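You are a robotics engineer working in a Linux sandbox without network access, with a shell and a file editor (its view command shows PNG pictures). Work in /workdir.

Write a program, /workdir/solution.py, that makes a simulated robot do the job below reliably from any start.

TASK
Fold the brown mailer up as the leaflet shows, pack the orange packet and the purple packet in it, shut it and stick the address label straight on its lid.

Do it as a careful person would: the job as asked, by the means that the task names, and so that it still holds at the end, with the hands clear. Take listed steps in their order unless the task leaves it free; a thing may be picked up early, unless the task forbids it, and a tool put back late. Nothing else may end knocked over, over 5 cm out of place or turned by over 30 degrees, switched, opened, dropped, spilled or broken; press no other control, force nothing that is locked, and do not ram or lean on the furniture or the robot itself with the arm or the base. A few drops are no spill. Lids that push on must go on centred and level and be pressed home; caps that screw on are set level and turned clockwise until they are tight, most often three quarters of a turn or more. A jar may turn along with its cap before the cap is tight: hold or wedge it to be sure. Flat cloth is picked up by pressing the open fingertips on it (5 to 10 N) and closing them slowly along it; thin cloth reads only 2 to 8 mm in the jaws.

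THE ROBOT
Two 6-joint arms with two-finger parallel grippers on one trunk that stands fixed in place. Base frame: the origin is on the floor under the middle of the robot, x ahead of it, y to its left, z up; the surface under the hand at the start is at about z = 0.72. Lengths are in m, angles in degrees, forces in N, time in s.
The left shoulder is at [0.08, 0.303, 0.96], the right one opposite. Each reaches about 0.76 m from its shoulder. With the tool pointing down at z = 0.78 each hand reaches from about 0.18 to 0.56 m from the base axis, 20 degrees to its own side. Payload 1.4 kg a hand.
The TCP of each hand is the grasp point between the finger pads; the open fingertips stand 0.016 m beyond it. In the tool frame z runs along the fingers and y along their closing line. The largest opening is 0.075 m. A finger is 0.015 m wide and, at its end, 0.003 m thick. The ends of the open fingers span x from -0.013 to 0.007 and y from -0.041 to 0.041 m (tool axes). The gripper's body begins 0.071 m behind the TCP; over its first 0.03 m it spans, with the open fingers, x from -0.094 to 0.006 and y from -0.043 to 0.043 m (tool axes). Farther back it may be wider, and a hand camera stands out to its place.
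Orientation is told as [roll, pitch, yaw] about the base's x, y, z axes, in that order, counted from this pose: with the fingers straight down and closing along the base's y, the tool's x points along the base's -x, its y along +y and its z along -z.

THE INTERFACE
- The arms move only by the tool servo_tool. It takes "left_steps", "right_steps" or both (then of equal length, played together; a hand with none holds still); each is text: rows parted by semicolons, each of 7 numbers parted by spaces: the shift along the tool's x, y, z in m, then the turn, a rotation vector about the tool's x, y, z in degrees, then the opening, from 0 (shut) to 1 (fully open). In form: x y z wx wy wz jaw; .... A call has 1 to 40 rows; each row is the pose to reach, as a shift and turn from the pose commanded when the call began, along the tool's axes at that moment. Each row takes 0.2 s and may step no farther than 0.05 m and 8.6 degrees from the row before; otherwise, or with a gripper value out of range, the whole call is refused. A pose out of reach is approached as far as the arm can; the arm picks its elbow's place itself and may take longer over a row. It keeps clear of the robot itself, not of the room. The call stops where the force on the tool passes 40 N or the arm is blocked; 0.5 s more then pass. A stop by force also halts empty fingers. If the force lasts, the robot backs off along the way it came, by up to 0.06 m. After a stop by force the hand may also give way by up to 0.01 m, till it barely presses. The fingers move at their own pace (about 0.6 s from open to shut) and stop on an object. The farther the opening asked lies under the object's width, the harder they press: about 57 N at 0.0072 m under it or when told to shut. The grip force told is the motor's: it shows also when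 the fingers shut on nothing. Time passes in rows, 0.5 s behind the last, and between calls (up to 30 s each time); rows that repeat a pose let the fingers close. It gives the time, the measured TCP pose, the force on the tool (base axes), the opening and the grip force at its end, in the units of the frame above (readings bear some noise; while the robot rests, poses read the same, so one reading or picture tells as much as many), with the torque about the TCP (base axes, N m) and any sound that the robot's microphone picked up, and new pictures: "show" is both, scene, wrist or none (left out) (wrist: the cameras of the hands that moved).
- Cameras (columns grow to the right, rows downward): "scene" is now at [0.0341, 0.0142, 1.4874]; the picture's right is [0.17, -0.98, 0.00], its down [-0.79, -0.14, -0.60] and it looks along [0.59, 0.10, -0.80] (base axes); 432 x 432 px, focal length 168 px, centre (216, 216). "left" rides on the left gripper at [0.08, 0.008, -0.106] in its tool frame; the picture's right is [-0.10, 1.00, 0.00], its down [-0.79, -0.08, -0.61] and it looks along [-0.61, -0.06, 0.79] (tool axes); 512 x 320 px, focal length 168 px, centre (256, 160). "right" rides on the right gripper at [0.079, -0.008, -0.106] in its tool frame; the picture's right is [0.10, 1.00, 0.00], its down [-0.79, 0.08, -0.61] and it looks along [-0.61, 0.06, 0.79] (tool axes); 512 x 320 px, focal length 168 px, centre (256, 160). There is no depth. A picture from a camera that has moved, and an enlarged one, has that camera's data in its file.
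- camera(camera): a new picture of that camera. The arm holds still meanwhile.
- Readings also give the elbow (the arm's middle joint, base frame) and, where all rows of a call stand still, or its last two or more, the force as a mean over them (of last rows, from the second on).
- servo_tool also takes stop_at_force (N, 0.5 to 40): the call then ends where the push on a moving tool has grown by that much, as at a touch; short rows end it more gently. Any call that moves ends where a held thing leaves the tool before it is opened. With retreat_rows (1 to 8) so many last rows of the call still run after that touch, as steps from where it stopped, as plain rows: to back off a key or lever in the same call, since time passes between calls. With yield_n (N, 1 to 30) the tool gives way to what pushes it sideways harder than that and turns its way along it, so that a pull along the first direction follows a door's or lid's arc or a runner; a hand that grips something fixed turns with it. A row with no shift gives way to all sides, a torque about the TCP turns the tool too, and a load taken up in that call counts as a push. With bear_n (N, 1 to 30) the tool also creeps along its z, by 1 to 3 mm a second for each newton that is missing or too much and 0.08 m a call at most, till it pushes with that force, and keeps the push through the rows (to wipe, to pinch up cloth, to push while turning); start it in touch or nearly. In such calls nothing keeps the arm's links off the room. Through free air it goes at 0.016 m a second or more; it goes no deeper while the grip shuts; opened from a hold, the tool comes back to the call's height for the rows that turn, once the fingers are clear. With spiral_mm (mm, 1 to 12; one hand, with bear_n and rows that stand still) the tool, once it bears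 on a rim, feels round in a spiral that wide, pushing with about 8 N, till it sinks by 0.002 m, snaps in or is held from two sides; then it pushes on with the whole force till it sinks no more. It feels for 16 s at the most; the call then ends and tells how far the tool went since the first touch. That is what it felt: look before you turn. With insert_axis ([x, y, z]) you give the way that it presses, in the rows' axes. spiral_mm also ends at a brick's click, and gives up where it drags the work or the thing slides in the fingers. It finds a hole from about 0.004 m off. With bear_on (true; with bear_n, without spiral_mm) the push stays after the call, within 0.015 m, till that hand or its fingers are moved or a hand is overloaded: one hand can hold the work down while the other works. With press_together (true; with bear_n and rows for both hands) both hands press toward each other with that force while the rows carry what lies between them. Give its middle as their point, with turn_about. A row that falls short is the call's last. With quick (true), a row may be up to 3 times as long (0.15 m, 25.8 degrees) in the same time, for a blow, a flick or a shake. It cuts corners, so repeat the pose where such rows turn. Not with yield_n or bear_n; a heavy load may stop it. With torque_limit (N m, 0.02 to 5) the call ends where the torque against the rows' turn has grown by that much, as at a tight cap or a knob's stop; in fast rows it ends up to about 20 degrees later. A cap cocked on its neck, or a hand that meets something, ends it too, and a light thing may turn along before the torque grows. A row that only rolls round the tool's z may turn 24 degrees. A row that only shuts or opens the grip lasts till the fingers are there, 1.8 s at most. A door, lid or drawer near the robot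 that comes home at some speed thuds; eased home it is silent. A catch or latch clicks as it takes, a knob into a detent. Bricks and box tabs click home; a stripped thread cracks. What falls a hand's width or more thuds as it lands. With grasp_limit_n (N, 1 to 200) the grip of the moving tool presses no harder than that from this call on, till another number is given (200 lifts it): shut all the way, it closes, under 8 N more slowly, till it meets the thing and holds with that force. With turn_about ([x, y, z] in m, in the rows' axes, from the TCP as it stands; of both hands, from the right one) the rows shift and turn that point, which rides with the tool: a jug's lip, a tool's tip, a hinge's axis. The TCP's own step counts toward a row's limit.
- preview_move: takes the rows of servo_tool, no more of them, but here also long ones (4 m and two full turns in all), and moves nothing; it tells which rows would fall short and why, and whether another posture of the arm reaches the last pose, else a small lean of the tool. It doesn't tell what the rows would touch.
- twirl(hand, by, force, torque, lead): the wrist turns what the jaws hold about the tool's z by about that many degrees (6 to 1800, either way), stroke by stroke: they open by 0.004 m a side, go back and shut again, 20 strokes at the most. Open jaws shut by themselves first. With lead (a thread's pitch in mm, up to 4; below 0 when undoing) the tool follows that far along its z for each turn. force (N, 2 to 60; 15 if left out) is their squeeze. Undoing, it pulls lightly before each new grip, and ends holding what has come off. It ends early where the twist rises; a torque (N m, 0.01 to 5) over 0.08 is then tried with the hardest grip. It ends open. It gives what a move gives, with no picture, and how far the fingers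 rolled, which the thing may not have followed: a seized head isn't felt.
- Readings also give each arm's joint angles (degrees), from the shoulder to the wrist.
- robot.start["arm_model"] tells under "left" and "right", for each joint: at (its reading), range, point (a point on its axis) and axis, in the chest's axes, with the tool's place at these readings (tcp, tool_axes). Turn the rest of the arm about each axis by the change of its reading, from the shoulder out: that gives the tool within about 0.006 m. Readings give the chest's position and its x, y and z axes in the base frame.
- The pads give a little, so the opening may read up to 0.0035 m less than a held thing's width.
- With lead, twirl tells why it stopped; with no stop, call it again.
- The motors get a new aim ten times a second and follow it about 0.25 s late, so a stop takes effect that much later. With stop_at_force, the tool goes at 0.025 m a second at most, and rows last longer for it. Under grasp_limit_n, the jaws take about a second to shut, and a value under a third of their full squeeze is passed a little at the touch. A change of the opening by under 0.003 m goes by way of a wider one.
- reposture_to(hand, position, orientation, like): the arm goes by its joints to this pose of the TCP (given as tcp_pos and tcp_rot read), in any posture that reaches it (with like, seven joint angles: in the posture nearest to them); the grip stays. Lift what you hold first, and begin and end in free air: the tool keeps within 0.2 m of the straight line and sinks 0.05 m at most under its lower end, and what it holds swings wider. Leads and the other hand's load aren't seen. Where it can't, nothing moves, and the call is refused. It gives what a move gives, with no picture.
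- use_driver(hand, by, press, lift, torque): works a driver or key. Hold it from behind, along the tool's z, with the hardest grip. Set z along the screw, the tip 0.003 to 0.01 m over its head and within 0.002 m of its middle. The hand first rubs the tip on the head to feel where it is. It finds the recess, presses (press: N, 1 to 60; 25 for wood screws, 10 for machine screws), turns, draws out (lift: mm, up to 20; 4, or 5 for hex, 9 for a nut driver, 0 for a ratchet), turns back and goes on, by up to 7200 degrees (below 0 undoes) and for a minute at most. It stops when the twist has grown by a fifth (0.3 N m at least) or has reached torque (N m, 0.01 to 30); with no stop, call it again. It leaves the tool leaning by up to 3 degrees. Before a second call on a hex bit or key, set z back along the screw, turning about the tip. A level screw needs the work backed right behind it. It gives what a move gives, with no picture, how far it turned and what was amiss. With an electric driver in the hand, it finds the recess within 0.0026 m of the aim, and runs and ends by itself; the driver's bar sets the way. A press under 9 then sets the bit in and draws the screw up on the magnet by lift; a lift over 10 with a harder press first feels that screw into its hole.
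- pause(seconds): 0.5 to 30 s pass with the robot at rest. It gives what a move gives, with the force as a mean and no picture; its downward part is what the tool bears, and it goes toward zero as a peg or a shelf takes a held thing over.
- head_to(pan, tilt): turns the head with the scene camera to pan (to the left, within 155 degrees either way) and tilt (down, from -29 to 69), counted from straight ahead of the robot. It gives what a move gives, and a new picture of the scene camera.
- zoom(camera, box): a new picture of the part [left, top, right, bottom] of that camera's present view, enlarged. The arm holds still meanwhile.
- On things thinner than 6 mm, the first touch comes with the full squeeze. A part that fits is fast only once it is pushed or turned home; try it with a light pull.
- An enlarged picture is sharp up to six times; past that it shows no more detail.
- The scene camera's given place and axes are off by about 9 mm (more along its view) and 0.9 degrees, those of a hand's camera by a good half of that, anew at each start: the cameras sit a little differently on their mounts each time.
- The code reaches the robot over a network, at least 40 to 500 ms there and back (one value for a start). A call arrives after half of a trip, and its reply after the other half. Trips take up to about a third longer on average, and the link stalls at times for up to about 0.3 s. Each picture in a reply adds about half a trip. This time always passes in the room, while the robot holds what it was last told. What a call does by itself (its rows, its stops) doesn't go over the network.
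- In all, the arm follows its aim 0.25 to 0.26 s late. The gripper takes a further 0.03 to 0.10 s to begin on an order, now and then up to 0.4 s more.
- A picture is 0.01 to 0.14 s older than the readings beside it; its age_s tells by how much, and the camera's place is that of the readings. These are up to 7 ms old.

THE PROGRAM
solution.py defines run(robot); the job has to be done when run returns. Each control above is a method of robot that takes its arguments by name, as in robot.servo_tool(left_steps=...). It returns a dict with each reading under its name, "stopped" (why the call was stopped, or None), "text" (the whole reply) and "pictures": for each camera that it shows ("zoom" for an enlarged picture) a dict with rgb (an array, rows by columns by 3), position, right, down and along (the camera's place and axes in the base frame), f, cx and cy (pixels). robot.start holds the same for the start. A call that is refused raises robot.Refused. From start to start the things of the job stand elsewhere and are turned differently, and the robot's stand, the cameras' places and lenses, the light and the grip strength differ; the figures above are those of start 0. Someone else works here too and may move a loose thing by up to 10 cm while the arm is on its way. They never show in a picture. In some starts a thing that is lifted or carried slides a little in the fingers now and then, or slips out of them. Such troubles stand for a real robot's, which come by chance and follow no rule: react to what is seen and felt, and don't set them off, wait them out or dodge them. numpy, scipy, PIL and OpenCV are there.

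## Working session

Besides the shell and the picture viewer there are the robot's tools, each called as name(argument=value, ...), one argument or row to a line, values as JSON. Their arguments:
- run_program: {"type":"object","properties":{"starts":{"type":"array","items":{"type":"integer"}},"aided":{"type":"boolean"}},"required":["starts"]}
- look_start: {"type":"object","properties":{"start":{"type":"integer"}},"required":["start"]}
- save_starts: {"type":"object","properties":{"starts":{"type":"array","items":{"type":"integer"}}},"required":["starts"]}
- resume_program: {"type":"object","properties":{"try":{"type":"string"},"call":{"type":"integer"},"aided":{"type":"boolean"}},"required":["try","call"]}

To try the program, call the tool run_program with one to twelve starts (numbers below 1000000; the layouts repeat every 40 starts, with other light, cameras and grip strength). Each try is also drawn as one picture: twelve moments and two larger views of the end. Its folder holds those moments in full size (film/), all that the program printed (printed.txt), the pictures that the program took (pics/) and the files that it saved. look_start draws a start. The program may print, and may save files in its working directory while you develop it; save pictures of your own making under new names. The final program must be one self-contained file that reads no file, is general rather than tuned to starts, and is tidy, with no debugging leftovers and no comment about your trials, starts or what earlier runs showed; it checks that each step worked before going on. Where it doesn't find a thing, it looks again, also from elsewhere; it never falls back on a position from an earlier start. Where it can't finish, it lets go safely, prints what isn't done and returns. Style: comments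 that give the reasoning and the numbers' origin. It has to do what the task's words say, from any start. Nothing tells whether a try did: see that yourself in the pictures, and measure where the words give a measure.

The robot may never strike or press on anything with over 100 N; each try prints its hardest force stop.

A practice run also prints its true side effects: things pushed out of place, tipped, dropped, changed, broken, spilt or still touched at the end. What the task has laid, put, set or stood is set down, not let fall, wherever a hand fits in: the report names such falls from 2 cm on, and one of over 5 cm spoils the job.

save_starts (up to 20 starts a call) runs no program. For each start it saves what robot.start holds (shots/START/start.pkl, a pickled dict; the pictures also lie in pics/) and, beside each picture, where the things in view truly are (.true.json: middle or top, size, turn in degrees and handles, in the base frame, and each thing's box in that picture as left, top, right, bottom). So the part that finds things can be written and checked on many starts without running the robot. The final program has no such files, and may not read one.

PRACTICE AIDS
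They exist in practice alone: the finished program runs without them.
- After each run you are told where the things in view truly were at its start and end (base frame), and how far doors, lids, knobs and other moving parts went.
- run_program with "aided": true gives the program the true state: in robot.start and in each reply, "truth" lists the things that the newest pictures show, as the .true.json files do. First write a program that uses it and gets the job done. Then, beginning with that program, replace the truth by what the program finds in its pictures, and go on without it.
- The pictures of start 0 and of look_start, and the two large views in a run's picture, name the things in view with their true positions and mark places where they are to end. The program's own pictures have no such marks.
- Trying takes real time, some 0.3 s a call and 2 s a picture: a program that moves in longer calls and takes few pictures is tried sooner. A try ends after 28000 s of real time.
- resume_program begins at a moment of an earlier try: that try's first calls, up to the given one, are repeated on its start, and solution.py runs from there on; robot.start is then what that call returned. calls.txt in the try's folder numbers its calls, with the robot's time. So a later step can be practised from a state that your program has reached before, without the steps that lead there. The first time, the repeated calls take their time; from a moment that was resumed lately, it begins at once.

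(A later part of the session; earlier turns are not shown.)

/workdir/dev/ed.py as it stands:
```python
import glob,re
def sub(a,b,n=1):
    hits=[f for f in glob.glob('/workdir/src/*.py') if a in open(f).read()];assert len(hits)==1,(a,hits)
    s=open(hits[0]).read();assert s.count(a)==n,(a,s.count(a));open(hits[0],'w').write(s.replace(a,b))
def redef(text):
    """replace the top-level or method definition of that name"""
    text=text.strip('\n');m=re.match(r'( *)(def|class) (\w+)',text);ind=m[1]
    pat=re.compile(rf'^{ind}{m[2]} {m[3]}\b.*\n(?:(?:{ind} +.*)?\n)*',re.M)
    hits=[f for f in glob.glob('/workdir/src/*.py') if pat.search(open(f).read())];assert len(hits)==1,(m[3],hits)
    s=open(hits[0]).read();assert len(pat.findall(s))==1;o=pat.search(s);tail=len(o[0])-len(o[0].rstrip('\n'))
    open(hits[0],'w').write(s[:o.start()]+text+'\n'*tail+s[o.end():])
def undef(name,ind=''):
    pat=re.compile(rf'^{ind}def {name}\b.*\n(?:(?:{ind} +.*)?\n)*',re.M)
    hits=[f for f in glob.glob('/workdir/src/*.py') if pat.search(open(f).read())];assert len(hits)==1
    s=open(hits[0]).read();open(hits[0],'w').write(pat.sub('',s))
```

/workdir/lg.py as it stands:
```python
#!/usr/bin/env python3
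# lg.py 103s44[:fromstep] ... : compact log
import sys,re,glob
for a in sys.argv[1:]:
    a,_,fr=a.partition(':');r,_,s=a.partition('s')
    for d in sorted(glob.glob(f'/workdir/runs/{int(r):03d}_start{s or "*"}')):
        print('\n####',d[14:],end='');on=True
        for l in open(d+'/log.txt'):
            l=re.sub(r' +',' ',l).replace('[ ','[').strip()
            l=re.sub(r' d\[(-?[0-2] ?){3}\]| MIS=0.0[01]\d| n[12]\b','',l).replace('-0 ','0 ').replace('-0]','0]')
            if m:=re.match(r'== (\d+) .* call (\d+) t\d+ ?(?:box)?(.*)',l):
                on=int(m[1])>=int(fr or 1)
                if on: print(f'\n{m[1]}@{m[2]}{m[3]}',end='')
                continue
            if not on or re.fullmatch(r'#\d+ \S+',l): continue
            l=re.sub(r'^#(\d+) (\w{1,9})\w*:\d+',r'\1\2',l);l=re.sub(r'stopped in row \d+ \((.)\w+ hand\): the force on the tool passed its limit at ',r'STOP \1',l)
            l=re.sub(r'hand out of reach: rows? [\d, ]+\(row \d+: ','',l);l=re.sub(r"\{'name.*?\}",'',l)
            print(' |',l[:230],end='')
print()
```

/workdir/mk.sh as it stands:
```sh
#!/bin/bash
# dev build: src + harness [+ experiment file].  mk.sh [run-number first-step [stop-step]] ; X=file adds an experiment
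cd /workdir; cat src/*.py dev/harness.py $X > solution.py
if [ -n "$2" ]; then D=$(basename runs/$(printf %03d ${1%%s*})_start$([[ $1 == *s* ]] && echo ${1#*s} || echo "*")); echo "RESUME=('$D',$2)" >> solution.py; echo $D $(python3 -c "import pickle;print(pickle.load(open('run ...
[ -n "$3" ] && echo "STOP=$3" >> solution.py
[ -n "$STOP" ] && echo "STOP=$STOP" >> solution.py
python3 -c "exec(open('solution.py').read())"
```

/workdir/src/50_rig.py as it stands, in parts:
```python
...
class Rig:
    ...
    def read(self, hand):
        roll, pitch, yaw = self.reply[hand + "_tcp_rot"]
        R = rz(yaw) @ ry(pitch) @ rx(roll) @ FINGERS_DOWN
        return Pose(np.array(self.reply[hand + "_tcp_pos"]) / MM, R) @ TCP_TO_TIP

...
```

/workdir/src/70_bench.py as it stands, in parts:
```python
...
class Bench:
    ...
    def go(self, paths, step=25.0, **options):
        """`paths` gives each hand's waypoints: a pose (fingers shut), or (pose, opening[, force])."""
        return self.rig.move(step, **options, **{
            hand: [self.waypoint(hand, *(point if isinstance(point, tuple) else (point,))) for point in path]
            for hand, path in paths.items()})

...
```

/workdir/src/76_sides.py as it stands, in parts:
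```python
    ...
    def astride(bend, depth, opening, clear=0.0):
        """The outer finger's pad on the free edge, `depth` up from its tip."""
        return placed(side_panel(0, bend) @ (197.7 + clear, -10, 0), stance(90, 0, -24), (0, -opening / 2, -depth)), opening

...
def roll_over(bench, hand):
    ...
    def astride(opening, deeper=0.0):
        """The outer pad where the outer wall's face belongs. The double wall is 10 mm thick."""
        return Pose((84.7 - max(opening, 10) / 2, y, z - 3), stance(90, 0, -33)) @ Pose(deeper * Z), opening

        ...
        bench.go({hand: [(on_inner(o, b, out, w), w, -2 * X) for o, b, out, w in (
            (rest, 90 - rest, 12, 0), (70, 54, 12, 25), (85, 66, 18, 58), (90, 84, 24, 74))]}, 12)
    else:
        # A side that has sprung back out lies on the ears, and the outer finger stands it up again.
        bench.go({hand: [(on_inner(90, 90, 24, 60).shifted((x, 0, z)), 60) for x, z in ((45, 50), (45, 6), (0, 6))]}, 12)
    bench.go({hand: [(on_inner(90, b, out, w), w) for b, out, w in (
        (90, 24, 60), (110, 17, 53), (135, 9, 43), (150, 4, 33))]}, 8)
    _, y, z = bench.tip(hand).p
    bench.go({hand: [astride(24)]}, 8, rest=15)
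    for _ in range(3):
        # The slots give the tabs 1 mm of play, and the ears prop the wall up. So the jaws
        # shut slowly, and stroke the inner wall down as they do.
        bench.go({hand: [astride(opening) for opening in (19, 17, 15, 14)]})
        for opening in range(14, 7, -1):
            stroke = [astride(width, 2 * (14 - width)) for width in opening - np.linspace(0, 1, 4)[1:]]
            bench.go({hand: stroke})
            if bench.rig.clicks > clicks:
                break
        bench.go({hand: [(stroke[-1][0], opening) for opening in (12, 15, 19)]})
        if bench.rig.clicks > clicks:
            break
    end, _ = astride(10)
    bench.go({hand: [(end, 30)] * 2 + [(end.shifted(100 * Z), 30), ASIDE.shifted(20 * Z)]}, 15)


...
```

```bash
cd /workdir && cat > /tmp/e.py <<'E'
exec(open('dev/ed.py').read())
s=open('src/76_sides.py').read()
i=s.index("    bench.go({hand: [astride(24)]}, 8, rest=15)");j=s.index("    end, _ = astride(10)")
s=s[:i]+'''    bench.go({hand: [astride(24)]}, 8, rest=25)
    for _ in range(5):
        # The slots give the tabs 1 mm of play, and they would skid right across. So the jaws
        # stroke the inner wall down, both while they shut and while they open again.
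        bench.go({hand: [astride(19), astride(15)]})
        bench.go({hand: [astride(opening, 1.5 * row) for row, opening in enumerate((14, 13, 12, 11, 10, 9, 8, 7, 7), 1)]})
        bench.go({hand: [astride(*stroke) for stroke in ((10, 14), (13, 15.5), (16, 14), (20, 12))]})
        if bench.rig.clicks > clicks:
            break
'''+s[j:]
open('src/76_sides.py','w').write(s)
E
python3 /tmp/e.py; ./mk.sh 115s57 9 12
```

```text
115_start57 309
```

resume_program(
  try="115_start57",
  call=309,
  aided=true,
)

```text
start 57: the program ran to its end; ended at 727 s after 47 calls; force stops 0; side effects: ord mailer is still touched; picture: runs/121_start57/film.png
truly, at the start (base frame, m): brown mailer middle [0.335, -0.021, 0.721], turned -108.0 degrees; orange packet middle [0.264, 0.206, 0.728], turned 83.0 degrees; brown mailer inside top [0.338, -0.022, 0.723], turned -108.0 degrees; purple packet middle [0.362, 0.287, 0.728], turned -130.0 degrees; address label middle [0.292, -0.333, 0.795], turned -57.0 degrees; brown mailer right outer wall middle [0.301, -0.127, 0.721], turned to -0.0 degrees (shut 90.0, open 0.0); brown mailer right wall top middle [0.291, -0.156, 0.721], turned to 0.0 degrees (shut 90.0, open 0.0); brown mailer right inner wall middle [0.282, -0.185, 0.721], turned to 0.0 degrees (shut 90.0, open 0.0); brown mailer right back ear middle [0.378, -0.143, 0.721], turned to 0.0 degrees (shut 90.0, open 0.0); brown mailer right front ear middle [0.228, -0.095, 0.721], turned to -0.0 degrees (shut 90.0, open 0.0); brown mailer left front ear middle [0.291, 0.101, 0.721], turned to -0.0 degrees (shut 90.0, open 0.0); brown mailer back wall middle [0.411, -0.045, 0.721], turned to -0.0 degrees (shut 90.0, open 0.0); brown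 mailer front wall middle [0.259, 0.003, 0.721], turned to 0.0 degrees (shut 90.0, open 0.0); label feeder middle [0.332, -0.306, 0.757], turned -57.0 degrees; brown mailer left wall top middle [0.378, 0.114, 0.721], turned to 0.0 degrees (shut 90.0, open 0.0); brown mailer left outer wall middle [0.368, 0.085, 0.721], turned to -0.0 degrees (shut 90.0, open 0.0)
truly, at the end (base frame, m): brown mailer middle [0.388, 0.067, 0.721], turned -90.0 degrees; orange packet middle [0.312, 0.382, 0.728], turned 108.0 degrees; brown mailer inside top [0.392, 0.067, 0.723], turned -90.0 degrees; purple packet middle [0.392, 0.358, 0.728], turned -128.0 degrees; address label middle [0.292, -0.333, 0.795], turned -57.0 degrees; brown mailer left inner wall middle [0.388, 0.143, 0.751], turned to 98.6 degrees (shut 90.0, open 0.0); brown mailer left outer wall middle [0.388, 0.15, 0.749], turned to 89.5 degrees (shut 90.0, open 0.0); brown mailer back wall middle [0.443, 0.066, 0.749], turned to 85.7 degrees (shut 90.0, open 0.0); brown mailer left wall top middle [0.388, 0.147, 0.777], turned to 80.5 degrees (shut 90.0, open 0.0); brown mailer left front ear middle [0.357, 0.147, 0.749], turned to 89.4 degrees (shut 90.0, open 0.0); brown mailer front wall middle [0.334, 0.067, 0.749], turned to 86.0 degrees (shut 90.0, open 0.0); brown mailer lid middle [0.448, 0.066, 0.827], turned to 0.7 degrees (shut 90.0, open 0.0); brown mailer right inner wall middle [0.388, -0.01, 0.751], turned to 98.5 degrees (shut 90.0, open 0.0); brown mailer right back ear middle [0.42, -0.014, 0.749], turned to 89.4 degrees (shut 90.0, open 0.0); brown mailer right outer wall middle [0.388, -0.017, 0.749], turned to 89.5 degrees (shut 90.0, open 0.0); brown mailer right wall top middle [0.388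, -0.014, 0.777], turned to 80.7 degrees (shut 90.0, open 0.0)
truly, parts that move: brown mailer right outer wall turns from 90 (shut) to 0 (open) degrees: -0 at the start, -0 to 90.4 on the way, 89.5 at the end; brown mailer right wall top turns from 90 (shut) to 0 (open) degrees: 0 at the start, -0.2 to 98 on the way, 80.7 at the end; brown mailer right inner wall turns from 90 (shut) to 0 (open) degrees: 0 at the start, -2.6 to 100.5 on the way, 98.5 at the end; brown mailer right back ear turns from 90 (shut) to 0 (open) degrees: 0 at the start, 0 to 90.1 on the way, 89.4 at the end; brown mailer right front ear turns from 90 (shut) to 0 (open) degrees: -0 at the start, -0 to 90.6 on the way, 89.4 at the end; brown mailer left front ear turns from 90 (shut) to 0 (open) degrees: -0 at the start, -0 to 92.5 on the way, 89.4 at the end; brown mailer back wall turns from 90 (shut) to 0 (open) degrees: -0 at the start, -0 to 86 on the way, 85.7 at the end; brown mailer front wall turns from 90 (shut) to 0 (open) degrees: 0 at the start, 0 to 87.8 on the way, 86 at the end
```

```bash
cd /workdir; ./lg.py 121; grep -E "roll_over|press_wall" runs/121*/trace.txt | cut -c1-130 | head -50
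```

```text
#### 121_start57
9@309 [380 81] -88 | 316right_wal F=88. B=87. | ! 321 roll_over:28 stopped in row 2 (left hand): the held thing left the tool | ! 323 roll_over:29 heard: click, click | 327roll_side Lbe=89. Lo=89. Lt=82 Li=98.
10@327 [382 81] -88 | 331has_moved Lt=82. | 347raise_sid mv[3 2 0] Ro=49 Rt=34 Ri=2/5
11@347 [384 77] -88 | ! 353 roll_over:29 heard: click, click | 356roll_side Rbe=89. Ro=89. Rt=82 Ri=98.
12@356 [385 77] -88
#317 t624 roll_over:15 d[1 -0 -1] |l [154 -12  91] e[1 0 2] F[0 0 2] H21
#318 t628 roll_over:16 d[1 -0 -1] Lbe=90 Lo=90 Lt=71 Li=9 |l [65 -8 54] e[0 0 1] F[0 0 4] w73.7 H20
#319 t629 roll_over:21 d[1 -0 -1] Lt=95 Li=50 |l [70 -4 26] e[0 7 6] F[4 0 6] w31.0 H21
#320 t636 roll_over:24 d[1 -0 -1] Lfe=90 Lt=98 Li=61 |l [74 -3 24] e[2 1 1] F[ 3 -1  1] w22.8 H21
#322 t641 roll_over:28 d[1 -1 -1] Lt=70 Li=109 |l [79 -4 24] e[2 1 0] F[ 2 -3  2] w15.1 H22
#323 t644 roll_over:29 d[1 -1 -1] Lt=80 Li=100 |l [84 -3 15] e[ 4 -5  3] F[  3 -16  32] w8.8 H20
#324 t645 roll_over:30 d[1 -1 -1] |l [76  1 11] e[ 2 -1 -2] F[ 2 -1 -2] w20.0 H21
#325 t649 roll_over:34 d[1 -1 -1] |l [172 -34 138] e[ 2  1 -2] F[ 0 -5 -2] H21
#348 t706 roll_over:15 d[1 0 -0] Ro=48 Rt=32 H23 |r [151 -13  90] e[-2 -2  1] F[1 1 3]
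#349 t709 roll_over:16 d[1 0 -0] Rbe=90 Ro=90 Rt=66 Ri=13 H24 |r [63 -6 57] e[0 0 2] F[1 0 4] w73.8
#350 t711 roll_over:21 d[1 0 -0] Li=99 Rfe=91 Rt=98 Ri=45 H24 |r [66 -5 26] e[-4  6  6] F[ 4 -3  6] w33.4
#351 t717 roll_over:24 d[1 -1 -0] Ri=59 H23 |r [71 -5 25] e[-2  1  1] F[ 2 -2  3] w23.7
#352 t718 roll_over:28 d[1 -1 -0] Rt=77 Ri=90 H23 |r [75 -4 25] e[-2  2  2] F[-2  1  4] w16.6
#353 t721 roll_over:29 d[2 -1 -0] Rt=80 Ri=100 H21 |r [81 -2 20] e[ 1 -4  9] F[  4 -16  29] w8.9
#354 t723 roll_over:30 d[2 -1 -0] Ri=98 H23 |r [75  2 14] e[0 1 1] F[ 3 -1  1] w20.1
#355 t727 roll_over:34 d[2 -1 -0] F=86 H23 |r [170 -34 141] e[0 1 1] F[ 0 -2 -2]
```

```bash
cd /workdir && sed -i 's/(14, 13, 12, 11, 10, 9, 8, 7, 7), 1)/np.linspace(14, 7.5, 8), 1)/; s/((10, 14), (13, 15.5), (16, 14), (20, 12))/((10, 13), (13, 14.5), (16, 13), (20, 11))/' src/76_sides.py && ./mk.sh
```

```text
(no output)
```

run_program(
  starts=[46,47,50,51,53,54,55,56,57,73],
  aided=true,
)

```text
start 46: the program ran to its end; ended at 127 s after 79 calls; force stops 0; side effects: none; picture: runs/122_start46/film.png
truly, at the start (base frame, m): brown mailer middle [0.409, 0.051, 0.721], turned 177.0 degrees; orange packet middle [0.338, 0.323, 0.728], turned 137.0 degrees; brown mailer inside top [0.409, 0.047, 0.723], turned 177.0 degrees; purple packet middle [0.56, 0.264, 0.728], turned 38.0 degrees; address label middle [0.495, -0.254, 0.795], turned -83.0 degrees; brown mailer right back ear middle [0.302, -0.022, 0.721], turned to 0.0 degrees (shut 90.0, open 0.0); brown mailer right lid wing middle [0.309, -0.103, 0.721], turned to 0.0 degrees (shut 90.0, open 0.0); brown mailer right wall top middle [0.267, 0.058, 0.721], turned to -0.0 degrees (shut 90.0, open 0.0);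 brown mailer right outer wall middle [0.298, 0.057, 0.721], turned to -0.0 degrees (shut 90.0, open 0.0); brown mailer right inner wall middle [0.237, 0.06, 0.721], turned to -0.0 degrees (shut 90.0, open 0.0); brown mailer back wall middle [0.405, -0.029, 0.721], turned to -0.0 degrees (shut 90.0, open 0.0); brown mailer lid middle [0.401, -0.107, 0.721], turned to -0.0 degrees (shut 90.0, open 0.0); pin cap middle [0.33, 0.635, 0.738], turned -47.0 degrees; brown mailer tuck flap middle [0.397, -0.182, 0.721], turned to -0.0 degrees (shut 90.0, open 0.0); brown mailer right front ear middle [0.31, 0.135, 0.721], turned to -0.0 degrees (shut 90.0, open 0.0); axle cap middle [0.395, 0.634, 0.742], turned 81.0 degrees
truly, at the end (base frame, m): brown mailer middle [0.409, 0.051, 0.721], turned 177.0 degrees; orange packet middle [0.338, 0.323, 0.728], turned 137.0 degrees; brown mailer inside top [0.409, 0.047, 0.723], turned 177.0 degrees; purple packet middle [0.56, 0.264, 0.728], turned 38.0 degrees; address label middle [0.495, -0.254, 0.795], turned -83.0 degrees; die spring middle [0.31, -0.584, 0.73], turned -90.0 degrees; side guide middle [0.4, -0.56, 0.728], turned -90.0 degrees; die spring middle [0.31, -0.636, 0.73], turned -90.0 degrees; pin cap middle [0.33, 0.635, 0.738], turned -47.0 degrees; side guide middle [0.4, -0.61, 0.728], turned -90.0 degrees; die spring middle [0.31, -0.688, 0.73], turned -90.0 degrees; wooden hub middle [0.34, 0.715, 0.746], turned -118.0 degrees; pressure bar middle [0.405, -0.67, 0.726], turned -90.0 degrees; feed block middle [0.505, -0.575, 0.738], turned -90.0 degrees; bobbin cradle middle [0.415, 0.68, 0.73], turned -90.0 degrees; die spring middle [0.31, -0.74, 0.73], turned -90.0 degrees
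truly, parts that move: brown mailer right back ear turns from 90 (shut) to 0 (open) degrees: 0 at the start, 0 to 0 on the way, 0 at the end; brown mailer right lid wing turns from 90 (shut) to 0 (open) degrees: 0 at the start, 0 to 0 on the way, 0 at the end; brown mailer right wall top turns from 90 (shut) to 0 (open) degrees: -0 at the start, -0 to -0 on the way, -0 at the end; brown mailer right outer wall turns from 90 (shut) to 0 (open) degrees: -0 at the start, -0 to -0 on the way, -0 at the end; brown mailer right inner wall turns from 90 (shut) to 0 (open) degrees: -0 at the start, -0 to -0 on the way, -0 at the end; brown mailer back wall turns from 90 (shut) to 0 (open) degrees: -0 at the start, -0 to -0 on the way, -0 at the end; brown mailer lid turns from 90 (shut) to 0 (open) degrees: -0 at the start, -0 to -0 on the way, -0 at the end; brown mailer tuck flap turns from 90 (shut) to 0 (open) degrees: -0 at the start, -0 to -0 on the way, -0 at the end

start 47: the program ran to its end; ended at 458 s after 228 calls; force stops 0; side effects: none; picture: runs/122_start47/film.png
truly, at the start (base frame, m): brown mailer middle [0.349, -0.099, 0.721], turned -102.0 degrees; orange packet middle [0.34, 0.253, 0.728], turned -144.0 degrees; brown mailer inside top [0.353, -0.1, 0.723], turned -102.0 degrees; purple packet middle [0.603, 0.149, 0.728], turned 100.0 degrees; address label middle [0.411, -0.373, 0.795], turned -103.0 degrees; brown mailer right outer wall middle [0.326, -0.207, 0.721], turned to -0.0 degrees (shut 90.0, open 0.0); brown mailer right wall top middle [0.319, -0.238, 0.721], turned to 0.0 degrees (shut 90.0, open 0.0); brown mailer left front ear middle [0.294, 0.018, 0.721], turned to -0.0 degrees (shut 90.0, open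 0.0); brown mailer right back ear middle [0.405, -0.216, 0.721], turned to 0.0 degrees (shut 90.0, open 0.0); brown mailer right inner wall middle [0.313, -0.267, 0.721], turned to 0.0 degrees (shut 90.0, open 0.0); brown mailer right front ear middle [0.251, -0.183, 0.721], turned to -0.0 degrees (shut 90.0, open 0.0); brown mailer left wall top middle [0.379, 0.04, 0.721], turned to 0.0 degrees (shut 90.0, open 0.0); brown mailer left inner wall middle [0.385, 0.069, 0.721], turned to 0.0 degrees (shut 90.0, open 0.0); brown mailer back wall middle [0.428, -0.116, 0.721], turned to -0.0 degrees (shut 90.0, open 0.0); brown mailer left outer wall middle [0.373, 0.01, 0.721], turned to -0.0 degrees (shut 90.0, open 0.0); brown mailer front wall middle [0.271, -0.082, 0.721], turned to 0.0 degrees (shut 90.0, open 0.0)
truly, at the end (base frame, m): brown mailer middle [0.367, 0.162, 0.721], turned -92.0 degrees; orange packet middle [0.296, 0.425, 0.728], turned -113.0 degrees; brown mailer inside top [0.371, 0.162, 0.723], turned -92.0 degrees; purple packet middle [0.689, 0.2, 0.728], turned 104.0 degrees; address label middle [0.411, -0.373, 0.795], turned -103.0 degrees; brown mailer left front ear middle [0.312, 0.267, 0.747], turned to -12.7 degrees (shut 90.0, open 0.0); brown mailer left lid wing middle [0.443, 0.251, 0.826], turned to 1.3 degrees (shut 90.0, open 0.0); brown mailer right inner wall middle [0.36, -0.01, 0.721], turned to 0.1 degrees (shut 90.0, open 0.0); brown mailer left inner wall middle [0.374, 0.334, 0.722], turned to 0.6 degrees (shut 90.0, open 0.0); brown mailer left wall top middle [0.373, 0.304, 0.722], turned to -0.6 degrees (shut 90.0, open 0.0); brown mailer right front ear middle [0.304, 0.062, 0.747], turned to -12.7 degrees (shut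 90.0, open 0.0); brown mailer right wall top middle [0.361, 0.02, 0.722], turned to -0.2 degrees (shut 90.0, open 0.0); brown mailer right lid wing middle [0.438, 0.067, 0.826], turned to -5.8 degrees (shut 90.0, open 0.0); brown mailer left outer wall middle [0.371, 0.273, 0.722], turned to 0.1 degrees (shut 90.0, open 0.0); brown mailer left back ear middle [0.429, 0.262, 0.747], turned to -1.2 degrees (shut 90.0, open 0.0); brown mailer right outer wall middle [0.363, 0.051, 0.722], turned to 0.0 degrees (shut 90.0, open 0.0)
truly, parts that move: brown mailer right outer wall turns from 90 (shut) to 0 (open) degrees: -0 at the start, -0.1 to 4.3 on the way, 0 at the end; brown mailer right wall top turns from 90 (shut) to 0 (open) degrees: 0 at the start, -0.6 to 0.2 on the way, -0.2 at the end; brown mailer left front ear turns from 90 (shut) to 0 (open) degrees: -0 at the start, -27.7 to -0 on the way, -12.7 at the end; brown mailer right back ear turns from 90 (shut) to 0 (open) degrees: 0 at the start, -2.5 to 0.7 on the way, -1.2 at the end; brown mailer right inner wall turns from 90 (shut) to 0 (open) degrees: 0 at the start, -0.1 to 0.7 on the way, 0.1 at the end; brown mailer right front ear turns from 90 (shut) to 0 (open) degrees: -0 at the start, -27.7 to 0.1 on the way, -12.7 at the end; brown mailer left wall top turns from 90 (shut) to 0 (open) degrees: 0 at the start, -0.6 to 0.5 on the way, -0.6 at the end; brown mailer left inner wall turns from 90 (shut) to 0 (open) degrees: 0 at the start, 0 to 0.7 on the way, 0.6 at the end

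start 50: the program ran to its end; ended at 409 s after 271 calls; force stops 0; side effects: none; picture: runs/122_start50/film.png
truly, at the start (base frame, m): brown mailer middle [0.441, 0.053, 0.721], turned 97.0 degrees; orange packet middle [0.443, 0.347, 0.728], turned -180.0 degrees; brown mailer inside top [0.437, 0.053, 0.723], turned 97.0 degrees; purple packet middle [0.589, 0.345, 0.728], turned -81.0 degrees; address label middle [0.399, -0.322, 0.795], turned -67.0 degrees; brown mailer left lid wing middle [0.295, -0.057, 0.721], turned to 0.0 degrees (shut 90.0, open 0.0); brown mailer left back ear middle [0.376, -0.058, 0.721], turned to 0.0 degrees (shut 90.0, open 0.0); brown mailer left wall top middle [0.459, -0.087, 0.721], turned to 0.0 degrees (shut 90.0, open 0.0); brown mailer left inner wall middle [0.462, -0.117, 0.721], turned to 0.0 degrees (shut 90.0, open 0.0); brown mailer left outer wall middle [0.455, -0.057, 0.721], turned to -0.0 degrees (shut 90.0, open 0.0); brown mailer lid middle [0.284, 0.034, 0.721], turned to -0.0 degrees (shut 90.0, open 0.0); brown mailer right back ear middle [0.351, 0.146, 0.721], turned to 0.0 degrees (shut 90.0, open 0.0); brown mailer right inner wall middle [0.42, 0.224, 0.721], turned to 0.0 degrees (shut 90.0, open 0.0); brown mailer back wall middle [0.362, 0.044, 0.721], turned to -0.0 degrees (shut 90.0, open 0.0); brown mailer right wall top middle [0.424, 0.194, 0.721], turned to 0.0 degrees (shut 90.0, open 0.0); brown mailer right lid wing middle [0.272, 0.125, 0.721], turned to 0.0 degrees (shut 90.0, open 0.0)
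truly, at the end (base frame, m): brown mailer middle [0.345, 0.078, 0.721], turned -106.0 degrees; orange packet middle [0.443, 0.347, 0.728], turned -180.0 degrees; brown mailer inside top [0.349, 0.077, 0.723], turned -106.0 degrees; purple packet middle [0.589, 0.345, 0.728], turned -81.0 degrees; address label middle [0.399, -0.322, 0.795], turned -67.0 degrees; brown mailer lid middle [0.414, 0.059, 0.826], turned to 1.3 degrees (shut 90.0, open 0.0); brown mailer left lid wing middle [0.439, 0.147, 0.827], turned to 1.3 degrees (shut 90.0, open 0.0); brown mailer back wall middle [0.401, 0.062, 0.749], turned to 79.2 degrees (shut 90.0, open 0.0); brown mailer tuck flap middle [0.425, 0.055, 0.899], turned to 0.3 degrees (shut 90.0, open 0.0); brown mailer right lid wing middle [0.392, -0.03, 0.826], turned to -9.7 degrees (shut 90.0, open 0.0); brown mailer left back ear middle [0.429, 0.161, 0.747], turned to -1.1 degrees (shut 90.0, open 0.0); brown mailer front wall middle [0.293, 0.094, 0.749], turned to 85.1 degrees (shut 90.0, open 0.0); brown mailer right back ear middle [0.372, -0.036, 0.747], turned to -1.1 degrees (shut 90.0, open 0.0); brown mailer left outer wall middle [0.376, 0.185, 0.722], turned to 0.2 degrees (shut 90.0, open 0.0); brown mailer left front ear middle [0.318, 0.193, 0.747], turned to -9.4 degrees (shut 90.0, open 0.0); brown mailer right inner wall middle [0.297, -0.087, 0.722], turned to 0.3 degrees (shut 90.0, open 0.0)
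truly, parts that move: brown mailer left lid wing turns from 90 (shut) to 0 (open) degrees: 0 at the start, 0 to 6.2 on the way, 1.3 at the end; brown mailer left back ear turns from 90 (shut) to 0 (open) degrees: 0 at the start, -1.1 to 0.4 on the way, -1.1 at the end; brown mailer left wall top turns from 90 (shut) to 0 (open) degrees: 0 at the start, -0.4 to 1.2 on the way, -0.3 at the end; brown mailer left inner wall turns from 90 (shut) to 0 (open) degrees: 0 at the start, 0 to 0.5 on the way, 0.3 at the end; brown mailer left outer wall turns from 90 (shut) to 0 (open) degrees: -0 at the start, -0.1 to 1.5 on the way, 0.2 at the end; brown mailer lid turns from 90 (shut) to 0 (open) degrees: -0 at the start, -0.1 to 11 on the way, 1.3 at the end; brown mailer right back ear turns from 90 (shut) to 0 (open) degrees: 0 at the start, -3.7 to 0.4 on the way, -1.1 at the end; brown mailer right inner wall turns from 90 (shut) to 0 (open) degrees: 0 at the start, 0 to 0.9 on the way, 0.3 at the end

start 51: the program ran to its end; ended at 315 s after 170 calls; force stops 0; side effects: none; picture: runs/122_start51/film.png
truly, at the start (base frame, m): brown mailer middle [0.381, 0.195, 0.721], turned -105.0 degrees; orange packet middle [0.262, 0.349, 0.728], turned -152.0 degrees; brown mailer inside top [0.385, 0.194, 0.723], turned -105.0 degrees; purple packet middle [0.554, 0.339, 0.728], turned 84.0 degrees; address label middle [0.343, -0.269, 0.795], turned -105.0 degrees; brown mailer left front ear middle [0.332, 0.315, 0.721], turned to -0.0 degrees (shut 90.0, open 0.0); brown mailer right inner wall middle [0.336, 0.029, 0.721], turned to 0.0 degrees (shut 90.0, open 0.0); brown mailer right wall top middle [0.344, 0.058, 0.721], turned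 to 0.0 degrees (shut 90.0, open 0.0); brown mailer left wall top middle [0.418, 0.332, 0.721], turned to 0.0 degrees (shut 90.0, open 0.0); brown mailer left outer wall middle [0.41, 0.302, 0.721], turned to -0.0 degrees (shut 90.0, open 0.0); brown mailer right outer wall middle [0.352, 0.088, 0.721], turned to -0.0 degrees (shut 90.0, open 0.0); brown mailer right front ear middle [0.278, 0.116, 0.721], turned to -0.0 degrees (shut 90.0, open 0.0); brown mailer left inner wall middle [0.426, 0.361, 0.721], turned to 0.0 degrees (shut 90.0, open 0.0); brown mailer front wall middle [0.304, 0.216, 0.721], turned to 0.0 degrees (shut 90.0, open 0.0); brown mailer right back ear middle [0.43, 0.075, 0.721], turned to 0.0 degrees (shut 90.0, open 0.0); brown mailer left back ear middle [0.484, 0.274, 0.721], turned to 0.0 degrees (shut 90.0, open 0.0)
truly, at the end (base frame, m): brown mailer middle [0.367, 0.092, 0.721], turned -92.0 degrees; orange packet middle [0.262, 0.349, 0.728], turned -152.0 degrees; brown mailer inside top [0.371, 0.091, 0.723], turned -92.0 degrees; purple packet middle [0.554, 0.339, 0.728], turned 84.0 degrees; address label middle [0.343, -0.269, 0.795], turned -105.0 degrees; brown mailer lid middle [0.439, 0.089, 0.826], turned to 1.3 degrees (shut 90.0, open 0.0); brown mailer left lid wing middle [0.442, 0.181, 0.826], turned to 1.2 degrees (shut 90.0, open 0.0); brown mailer back wall middle [0.425, 0.089, 0.749], turned to 78.9 degrees (shut 90.0, open 0.0); brown mailer front wall middle [0.313, 0.094, 0.749], turned to 87.9 degrees (shut 90.0, open 0.0); brown mailer tuck flap middle [0.451, 0.088, 0.899], turned to 0.3 degrees (shut 90.0, open 0.0); brown mailer left back ear middle [0.429, 0.192, 0.747], turned to -1.1 degrees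 (shut 90.0, open 0.0); brown mailer left front ear middle [0.311, 0.196, 0.747], turned to -16.0 degrees (shut 90.0, open 0.0); brown mailer right lid wing middle [0.438, -0.003, 0.826], turned to -9.5 degrees (shut 90.0, open 0.0); brown mailer left outer wall middle [0.371, 0.202, 0.722], turned to 0.1 degrees (shut 90.0, open 0.0); brown mailer right inner wall middle [0.36, -0.081, 0.722], turned to 0.1 degrees (shut 90.0, open 0.0); brown mailer right wall top middle [0.361, -0.05, 0.722], turned to 0.0 degrees (shut 90.0, open 0.0)
truly, parts that move: brown mailer left front ear turns from 90 (shut) to 0 (open) degrees: -0 at the start, -33 to 0.1 on the way, -16 at the end; brown mailer right inner wall turns from 90 (shut) to 0 (open) degrees: 0 at the start, 0 to 0.6 on the way, 0.1 at the end; brown mailer right wall top turns from 90 (shut) to 0 (open) degrees: 0 at the start, -0.6 to 0 on the way, 0 at the end; brown mailer left wall top turns from 90 (shut) to 0 (open) degrees: 0 at the start, -0.5 to 0 on the way, -0.3 at the end; brown mailer left outer wall turns from 90 (shut) to 0 (open) degrees: -0 at the start, -0 to 1.1 on the way, 0.1 at the end; brown mailer right outer wall turns from 90 (shut) to 0 (open) degrees: -0 at the start, -0.1 to 3.4 on the way, 0 at the end; brown mailer right front ear turns from 90 (shut) to 0 (open) degrees: -0 at the start, -33 to -0 on the way, -16 at the end; brown mailer left inner wall turns from 90 (shut) to 0 (open) degrees: 0 at the start, 0 to 0.6 on the way, 0.3 at the end

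start 53: the program ran to its end; ended at 498 s after 264 calls; force stops 0; side effects: none; picture: runs/122_start53/film.png
truly, at the start (base frame, m): brown mailer middle [0.344, -0.01, 0.721], turned -70.0 degrees; orange packet middle [0.4, 0.353, 0.728], turned -8.0 degrees; brown mailer inside top [0.347, -0.009, 0.723], turned -70.0 degrees; purple packet middle [0.435, 0.238, 0.728], turned -112.0 degrees; address label middle [0.508, -0.332, 0.795], turned -69.0 degrees; brown mailer left back ear middle [0.383, 0.113, 0.721], turned to 0.0 degrees (shut 90.0, open 0.0); brown mailer left inner wall middle [0.286, 0.152, 0.721], turned to 0.0 degrees (shut 90.0, open 0.0); brown mailer left wall top middle [0.296, 0.124, 0.721], turned to 0.0 degrees (shut 90.0, open 0.0); brown mailer left outer wall middle [0.306, 0.095, 0.721], turned to -0.0 degrees (shut 90.0, open 0.0); brown mailer left lid wing middle [0.463, 0.13, 0.721], turned to 0.0 degrees (shut 90.0, open 0.0); brown mailer right front ear middle [0.304, -0.133, 0.721], turned to -0.0 degrees (shut 90.0, open 0.0); brown mailer right outer wall middle [0.381, -0.115, 0.721], turned to -0.0 degrees (shut 90.0, open 0.0); brown mailer front wall middle [0.269, -0.037, 0.721], turned to 0.0 degrees (shut 90.0, open 0.0); brown mailer right wall top middle [0.391, -0.144, 0.721], turned to 0.0 degrees (shut 90.0, open 0.0); brown mailer left front ear middle [0.235, 0.06, 0.721], turned to -0.0 degrees (shut 90.0, open 0.0); brown mailer right inner wall middle [0.401, -0.172, 0.721], turned to 0.0 degrees (shut 90.0, open 0.0)
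truly, at the end (base frame, m): brown mailer middle [0.348, 0.136, 0.722], turned -85.0 degrees; orange packet middle [0.399, 0.397, 0.728], turned -1.0 degrees; brown mailer inside top [0.352, 0.136, 0.723], turned -85.0 degrees; purple packet middle [0.595, 0.363, 0.728], turned -114.0 degrees; brown mailer left lid wing middle [0.412, 0.233, 0.826], turned to 1.2 degrees (shut 90.0, open 0.0); brown mailer right front ear middle [0.298, 0.029, 0.747], turned to -12.4 degrees (shut 90.0, open 0.0); brown mailer left front ear middle [0.28, 0.232, 0.747], turned to -12.4 degrees (shut 90.0, open 0.0); brown mailer left inner wall middle [0.333, 0.307, 0.722], turned to 0.4 degrees (shut 90.0, open 0.0); brown mailer right inner wall middle [0.363, -0.036, 0.721], turned to 0.2 degrees (shut 90.0, open 0.0); brown mailer left wall top middle [0.336, 0.277, 0.722], turned to -0.4 degrees (shut 90.0, open 0.0); brown mailer right wall top middle [0.36, -0.006, 0.722], turned to -0.3 degrees (shut 90.0, open 0.0); brown mailer left outer wall middle [0.339, 0.246, 0.722], turned to 0.0 degrees (shut 90.0, open 0.0); brown mailer right lid wing middle [0.43, 0.05, 0.826], turned to -4.3 degrees (shut 90.0, open 0.0); brown mailer left back ear middle [0.397, 0.243, 0.747], turned to -1.2 degrees (shut 90.0, open 0.0); brown mailer right outer wall middle [0.357, 0.025, 0.722], turned to 0.0 degrees (shut 90.0, open 0.0); brown mailer right back ear middle [0.415, 0.038, 0.747], turned to -1.2 degrees (shut 90.0, open 0.0)
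truly, parts that move: brown mailer left back ear turns from 90 (shut) to 0 (open) degrees: 0 at the start, -1.3 to 0.3 on the way, -1.2 at the end; brown mailer left inner wall turns from 90 (shut) to 0 (open) degrees: 0 at the start, 0 to 0.4 on the way, 0.4 at the end; brown mailer left wall top turns from 90 (shut) to 0 (open) degrees: 0 at the start, -0.4 to 0 on the way, -0.4 at the end; brown mailer left outer wall turns from 90 (shut) to 0 (open) degrees: -0 at the start, -0 to 1.9 on the way, 0 at the end; brown mailer left lid wing turns from 90 (shut) to 0 (open) degrees: 0 at the start, -0.1 to 6.7 on the way, 1.2 at the end; brown mailer right front ear turns from 90 (shut) to 0 (open) degrees: -0 at the start, -27.4 to -0 on the way, -12.4 at the end; brown mailer right outer wall turns from 90 (shut) to 0 (open) degrees: -0 at the start, -0.3 to 4.6 on the way, 0 at the end; brown mailer front wall turns from 90 (shut) to 0 (open) degrees: 0 at the start, 0 to 146.1 on the way, 86 at the end

start 54: the program ran to its end; ended at 47 s after 41 calls; force stops 0; side effects: none; picture: runs/122_start54/film.png
truly, at the start (base frame, m): brown mailer middle [0.465, 0.026, 0.721], turned -77.0 degrees; orange packet middle [0.438, 0.325, 0.728], turned -102.0 degrees; brown mailer inside top [0.469, 0.026, 0.723], turned -77.0 degrees; purple packet middle [0.619, 0.279, 0.728], turned 6.0 degrees; address label middle [0.515, -0.308, 0.795], turned -69.0 degrees; brown mailer right front ear middle [0.411, -0.092, 0.721], turned to -0.0 degrees (shut 90.0, open 0.0); brown mailer left front ear middle [0.366, 0.109, 0.721], turned to -0.0 degrees (shut 90.0, open 0.0); brown mailer front wall middle [0.387, 0.008, 0.721], turned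 to 0.0 degrees (shut 90.0, open 0.0); brown mailer right outer wall middle [0.489, -0.083, 0.721], turned to -0.0 degrees (shut 90.0, open 0.0); brown mailer left wall top middle [0.435, 0.164, 0.721], turned to 0.0 degrees (shut 90.0, open 0.0); brown mailer right wall top middle [0.496, -0.113, 0.721], turned to 0.0 degrees (shut 90.0, open 0.0); brown mailer left inner wall middle [0.428, 0.194, 0.721], turned to 0.0 degrees (shut 90.0, open 0.0); brown mailer left outer wall middle [0.441, 0.134, 0.721], turned to -0.0 degrees (shut 90.0, open 0.0); brown mailer right inner wall middle [0.502, -0.142, 0.721], turned to 0.0 degrees (shut 90.0, open 0.0); brown mailer left back ear middle [0.52, 0.143, 0.721], turned to 0.0 degrees (shut 90.0, open 0.0); brown mailer right back ear middle [0.564, -0.058, 0.721], turned to 0.0 degrees (shut 90.0, open 0.0)
truly, at the end (base frame, m): brown mailer middle [0.465, 0.026, 0.721], turned -77.0 degrees; orange packet middle [0.438, 0.325, 0.728], turned -102.0 degrees; brown mailer inside top [0.469, 0.026, 0.723], turned -77.0 degrees; purple packet middle [0.619, 0.279, 0.728], turned 6.0 degrees; address label middle [0.515, -0.308, 0.795], turned -69.0 degrees; die spring middle [0.36, -0.634, 0.73], turned -90.0 degrees; axle cap middle [0.445, 0.584, 0.742], turned 81.0 degrees; wooden hub middle [0.39, 0.665, 0.746], turned -118.0 degrees; side guide middle [0.45, -0.61, 0.728], turned -90.0 degrees; die spring middle [0.36, -0.686, 0.73], turned -90.0 degrees; side guide middle [0.45, -0.66, 0.728], turned -90.0 degrees; bobbin cradle middle [0.465, 0.63, 0.73], turned -90.0 degrees; die spring middle [0.36, -0.738, 0.73], turned -90.0 degrees; paper bobbin middle [0.52, 0.66, 0.777], turned -118.0 degrees; brown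 mailer left inner wall middle [0.428, 0.194, 0.721], turned to 0.0 degrees (shut 90.0, open 0.0); label feeder middle [0.56, -0.291, 0.757], turned -69.0 degrees
truly, parts that move: brown mailer right front ear turns from 90 (shut) to 0 (open) degrees: -0 at the start, -0 to -0 on the way, -0 at the end; brown mailer left front ear turns from 90 (shut) to 0 (open) degrees: -0 at the start, -0 to -0 on the way, -0 at the end; brown mailer front wall turns from 90 (shut) to 0 (open) degrees: 0 at the start, 0 to 0 on the way, 0 at the end; brown mailer right outer wall turns from 90 (shut) to 0 (open) degrees: -0 at the start, -0 to -0 on the way, -0 at the end; brown mailer left wall top turns from 90 (shut) to 0 (open) degrees: 0 at the start, 0 to 0 on the way, 0 at the end; brown mailer right wall top turns from 90 (shut) to 0 (open) degrees: 0 at the start, 0 to 0 on the way, 0 at the end; brown mailer left inner wall turns from 90 (shut) to 0 (open) degrees: 0 at the start, 0 to 0 on the way, 0 at the end; brown mailer left outer wall turns from 90 (shut) to 0 (open) degrees: -0 at the start, -0 to -0 on the way, -0 at the end

start 55: the program ran to its end; ended at 332 s after 147 calls; force stops 0; side effects: none; picture: runs/122_start55/film.png
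truly, at the start (base frame, m): brown mailer middle [0.384, 0.036, 0.721], turned -71.0 degrees; orange packet middle [0.352, 0.317, 0.728], turned -67.0 degrees; brown mailer inside top [0.388, 0.037, 0.723], turned -71.0 degrees; purple packet middle [0.449, 0.335, 0.728], turned 91.0 degrees; address label middle [0.383, -0.289, 0.795], turned -116.0 degrees; brown mailer right front ear middle [0.343, -0.086, 0.721], turned to -0.0 degrees (shut 90.0, open 0.0); brown mailer front wall middle [0.309, 0.011, 0.721], turned to 0.0 degrees (shut 90.0, open 0.0); brown mailer right outer wall middle [0.42, -0.069, 0.721], turned to -0.0 degrees (shut 90.0, open 0.0); brown mailer right wall top middle [0.43, -0.099, 0.721], turned to 0.0 degrees (shut 90.0, open 0.0); brown mailer right inner wall middle [0.439, -0.127, 0.721], turned to 0.0 degrees (shut 90.0, open 0.0); brown mailer left inner wall middle [0.33, 0.199, 0.721], turned to 0.0 degrees (shut 90.0, open 0.0); brown mailer left wall top middle [0.339, 0.17, 0.721], turned to 0.0 degrees (shut 90.0, open 0.0); brown mailer right back ear middle [0.492, -0.037, 0.721], turned to 0.0 degrees (shut 90.0, open 0.0); brown mailer left front ear middle [0.277, 0.108, 0.721], turned to -0.0 degrees (shut 90.0, open 0.0); brown mailer left outer wall middle [0.349, 0.141, 0.721], turned to -0.0 degrees (shut 90.0, open 0.0); brown mailer back wall middle [0.461, 0.061, 0.721], turned to -0.0 degrees (shut 90.0, open 0.0)
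truly, at the end (base frame, m): brown mailer middle [0.323, 0.097, 0.722], turned -102.0 degrees; orange packet middle [0.344, 0.351, 0.728], turned -77.0 degrees; brown mailer inside top [0.327, 0.096, 0.723], turned -102.0 degrees; purple packet middle [0.449, 0.335, 0.728], turned 91.0 degrees; address label middle [0.383, -0.289, 0.795], turned -116.0 degrees; brown mailer left front ear middle [0.286, 0.209, 0.747], turned to -12.2 degrees (shut 90.0, open 0.0); brown mailer right lid wing middle [0.413, -0.015, 0.811], turned to -15.5 degrees (shut 90.0, open 0.0); brown mailer left wall top middle [0.352, 0.235, 0.722], turned to 0.7 degrees (shut 90.0, open 0.0); brown mailer left lid wing middle [0.446, 0.165, 0.814], turned to 1.2 degrees (shut 90.0, open 0.0); brown mailer left inner wall middle [0.358, 0.265, 0.722], turned to -0.0 degrees (shut 90.0, open 0.0); brown mailer left outer wall middle [0.346, 0.205, 0.722], turned to -0.0 degrees (shut 90.0, open 0.0); brown mailer left back ear middle [0.409, 0.184, 0.744], turned to -1.1 degrees (shut 90.0, open 0.0); brown mailer right inner wall middle [0.288, -0.072, 0.723], turned to 0.2 degrees (shut 90.0, open 0.0); brown mailer right back ear middle [0.367, -0.018, 0.744], turned to -1.1 degrees (shut 90.0, open 0.0); brown mailer right wall top middle [0.294, -0.042, 0.722], turned to -0.0 degrees (shut 90.0, open 0.0); brown mailer right outer wall middle [0.3, -0.012, 0.722], turned to 0.8 degrees (shut 90.0, open 0.0)
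truly, parts that move: brown mailer right front ear turns from 90 (shut) to 0 (open) degrees: -0 at the start, -27 to -0 on the way, -12.2 at the end; brown mailer front wall turns from 90 (shut) to 0 (open) degrees: 0 at the start, 0 to 145.9 on the way, 86.2 at the end; brown mailer right outer wall turns from 90 (shut) to 0 (open) degrees: -0 at the start, -2.4 to 3.8 on the way, 0.8 at the end; brown mailer right wall top turns from 90 (shut) to 0 (open) degrees: 0 at the start, -0.5 to 1.3 on the way, -0 at the end; brown mailer right inner wall turns from 90 (shut) to 0 (open) degrees: 0 at the start, 0 to 0.5 on the way, 0.2 at the end; brown mailer left inner wall turns from 90 (shut) to 0 (open) degrees: 0 at the start, 0 to 0 on the way, -0 at the end; brown mailer left wall top turns from 90 (shut) to 0 (open) degrees: 0 at the start, 0 to 0.7 on the way, 0.7 at the end; brown mailer right back ear turns from 90 (shut) to 0 (open) degrees: 0 at the start, -3.2 to 0.6 on the way, -1.1 at the end

start 56: the program ran to its end; ended at 303 s after 153 calls; force stops 0; side effects: none; picture: runs/122_start56/film.png
truly, at the start (base frame, m): brown mailer middle [0.436, 0.038, 0.721], turned -109.0 degrees; orange packet middle [0.446, 0.305, 0.728], turned -179.0 degrees; brown mailer inside top [0.439, 0.036, 0.723], turned -109.0 degrees; purple packet middle [0.652, 0.266, 0.728], turned -162.0 degrees; address label middle [0.491, -0.339, 0.795], turned -67.0 degrees; brown mailer right front ear middle [0.327, -0.033, 0.721], turned to -0.0 degrees (shut 90.0, open 0.0); brown mailer right inner wall middle [0.379, -0.125, 0.721], turned to 0.0 degrees (shut 90.0, open 0.0); brown mailer right wall top middle [0.389, -0.096, 0.721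], turned to 0.0 degrees (shut 90.0, open 0.0); brown mailer right outer wall middle [0.399, -0.067, 0.721], turned to -0.0 degrees (shut 90.0, open 0.0); pin cap middle [0.38, 0.535, 0.738], turned -47.0 degrees; brown mailer front wall middle [0.361, 0.064, 0.721], turned to 0.0 degrees (shut 90.0, open 0.0); wooden hub middle [0.39, 0.615, 0.746], turned -118.0 degrees; axle cap middle [0.445, 0.534, 0.742], turned 81.0 degrees; brown mailer right back ear middle [0.476, -0.085, 0.721], turned to 0.0 degrees (shut 90.0, open 0.0); bobbin cradle middle [0.465, 0.58, 0.73], turned -90.0 degrees; brown mailer back wall middle [0.511, 0.011, 0.721], turned to -0.0 degrees (shut 90.0, open 0.0)
truly, at the end (base frame, m): brown mailer middle [0.371, 0.034, 0.721], turned -93.0 degrees; orange packet middle [0.446, 0.305, 0.728], turned -179.0 degrees; brown mailer inside top [0.375, 0.033, 0.723], turned -93.0 degrees; purple packet middle [0.652, 0.266, 0.728], turned -162.0 degrees; address label middle [0.491, -0.339, 0.795], turned -67.0 degrees; brown mailer lid middle [0.443, 0.03, 0.826], turned to 1.3 degrees (shut 90.0, open 0.0); brown mailer back wall middle [0.429, 0.031, 0.749], turned to 78.8 degrees (shut 90.0, open 0.0); brown mailer left lid wing middle [0.447, 0.122, 0.826], turned to 1.2 degrees (shut 90.0, open 0.0); brown mailer front wall middle [0.317, 0.036, 0.749], turned to 86.6 degrees (shut 90.0, open 0.0); brown mailer tuck flap middle [0.455, 0.029, 0.899], turned to -0.0 degrees (shut 90.0, open 0.0); brown mailer left back ear middle [0.434, 0.133, 0.747], turned to -1.2 degrees (shut 90.0, open 0.0); brown mailer left front ear middle [0.317, 0.139, 0.747], turned to -12.9 degrees (shut 90.0, open 0.0); brown mailer right lid wing middle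 [0.44, -0.062, 0.826], turned to -6.3 degrees (shut 90.0, open 0.0); brown mailer left outer wall middle [0.376, 0.144, 0.722], turned to 0.1 degrees (shut 90.0, open 0.0); brown mailer right inner wall middle [0.362, -0.138, 0.722], turned to 0.4 degrees (shut 90.0, open 0.0); brown mailer right wall top middle [0.364, -0.108, 0.722], turned to -0.1 degrees (shut 90.0, open 0.0)
truly, parts that move: brown mailer right front ear turns from 90 (shut) to 0 (open) degrees: -0 at the start, -27.9 to -0 on the way, -12.9 at the end; brown mailer right inner wall turns from 90 (shut) to 0 (open) degrees: 0 at the start, 0 to 0.6 on the way, 0.4 at the end; brown mailer right wall top turns from 90 (shut) to 0 (open) degrees: 0 at the start, -0.5 to 0 on the way, -0.1 at the end; brown mailer right outer wall turns from 90 (shut) to 0 (open) degrees: -0 at the start, -0.2 to 3.1 on the way, 0 at the end; brown mailer front wall turns from 90 (shut) to 0 (open) degrees: 0 at the start, 0 to 146.7 on the way, 86.6 at the end; brown mailer right back ear turns from 90 (shut) to 0 (open) degrees: 0 at the start, -3.1 to 0.3 on the way, -1.2 at the end; brown mailer back wall turns from 90 (shut) to 0 (open) degrees: -0 at the start, -0 to 130 on the way, 78.8 at the end; brown mailer left front ear turns from 90 (shut) to 0 (open) degrees: -0 at the start, -27.9 to 0.1 on the way, -12.9 at the end

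start 57: the program ran to its end; ended at 411 s after 229 calls; force stops 1, the hardest at 40 N; side effects: none; picture: runs/122_start57/film.png
truly, at the start (base frame, m): brown mailer middle [0.335, -0.021, 0.721], turned -108.0 degrees; orange packet middle [0.264, 0.206, 0.728], turned 83.0 degrees; brown mailer inside top [0.338, -0.022, 0.723], turned -108.0 degrees; purple packet middle [0.362, 0.287, 0.728], turned -130.0 degrees; address label middle [0.292, -0.333, 0.795], turned -57.0 degrees; brown mailer right outer wall middle [0.301, -0.127, 0.721], turned to -0.0 degrees (shut 90.0, open 0.0); brown mailer right wall top middle [0.291, -0.156, 0.721], turned to 0.0 degrees (shut 90.0, open 0.0); brown mailer right inner wall middle [0.282, -0.185, 0.721], turned to 0.0 degrees (shut 90.0, open 0.0); brown mailer right back ear middle [0.378, -0.143, 0.721], turned to 0.0 degrees (shut 90.0, open 0.0); brown mailer right front ear middle [0.228, -0.095, 0.721], turned to -0.0 degrees (shut 90.0, open 0.0); brown mailer left front ear middle [0.291, 0.101, 0.721], turned to -0.0 degrees (shut 90.0, open 0.0); brown mailer back wall middle [0.411, -0.045, 0.721], turned to -0.0 degrees (shut 90.0, open 0.0); brown mailer front wall middle [0.259, 0.003, 0.721], turned to 0.0 degrees (shut 90.0, open 0.0); label feeder middle [0.332, -0.306, 0.757], turned -57.0 degrees; brown mailer left wall top middle [0.378, 0.114, 0.721], turned to 0.0 degrees (shut 90.0, open 0.0); brown mailer left outer wall middle [0.368, 0.085, 0.721], turned to -0.0 degrees (shut 90.0, open 0.0)
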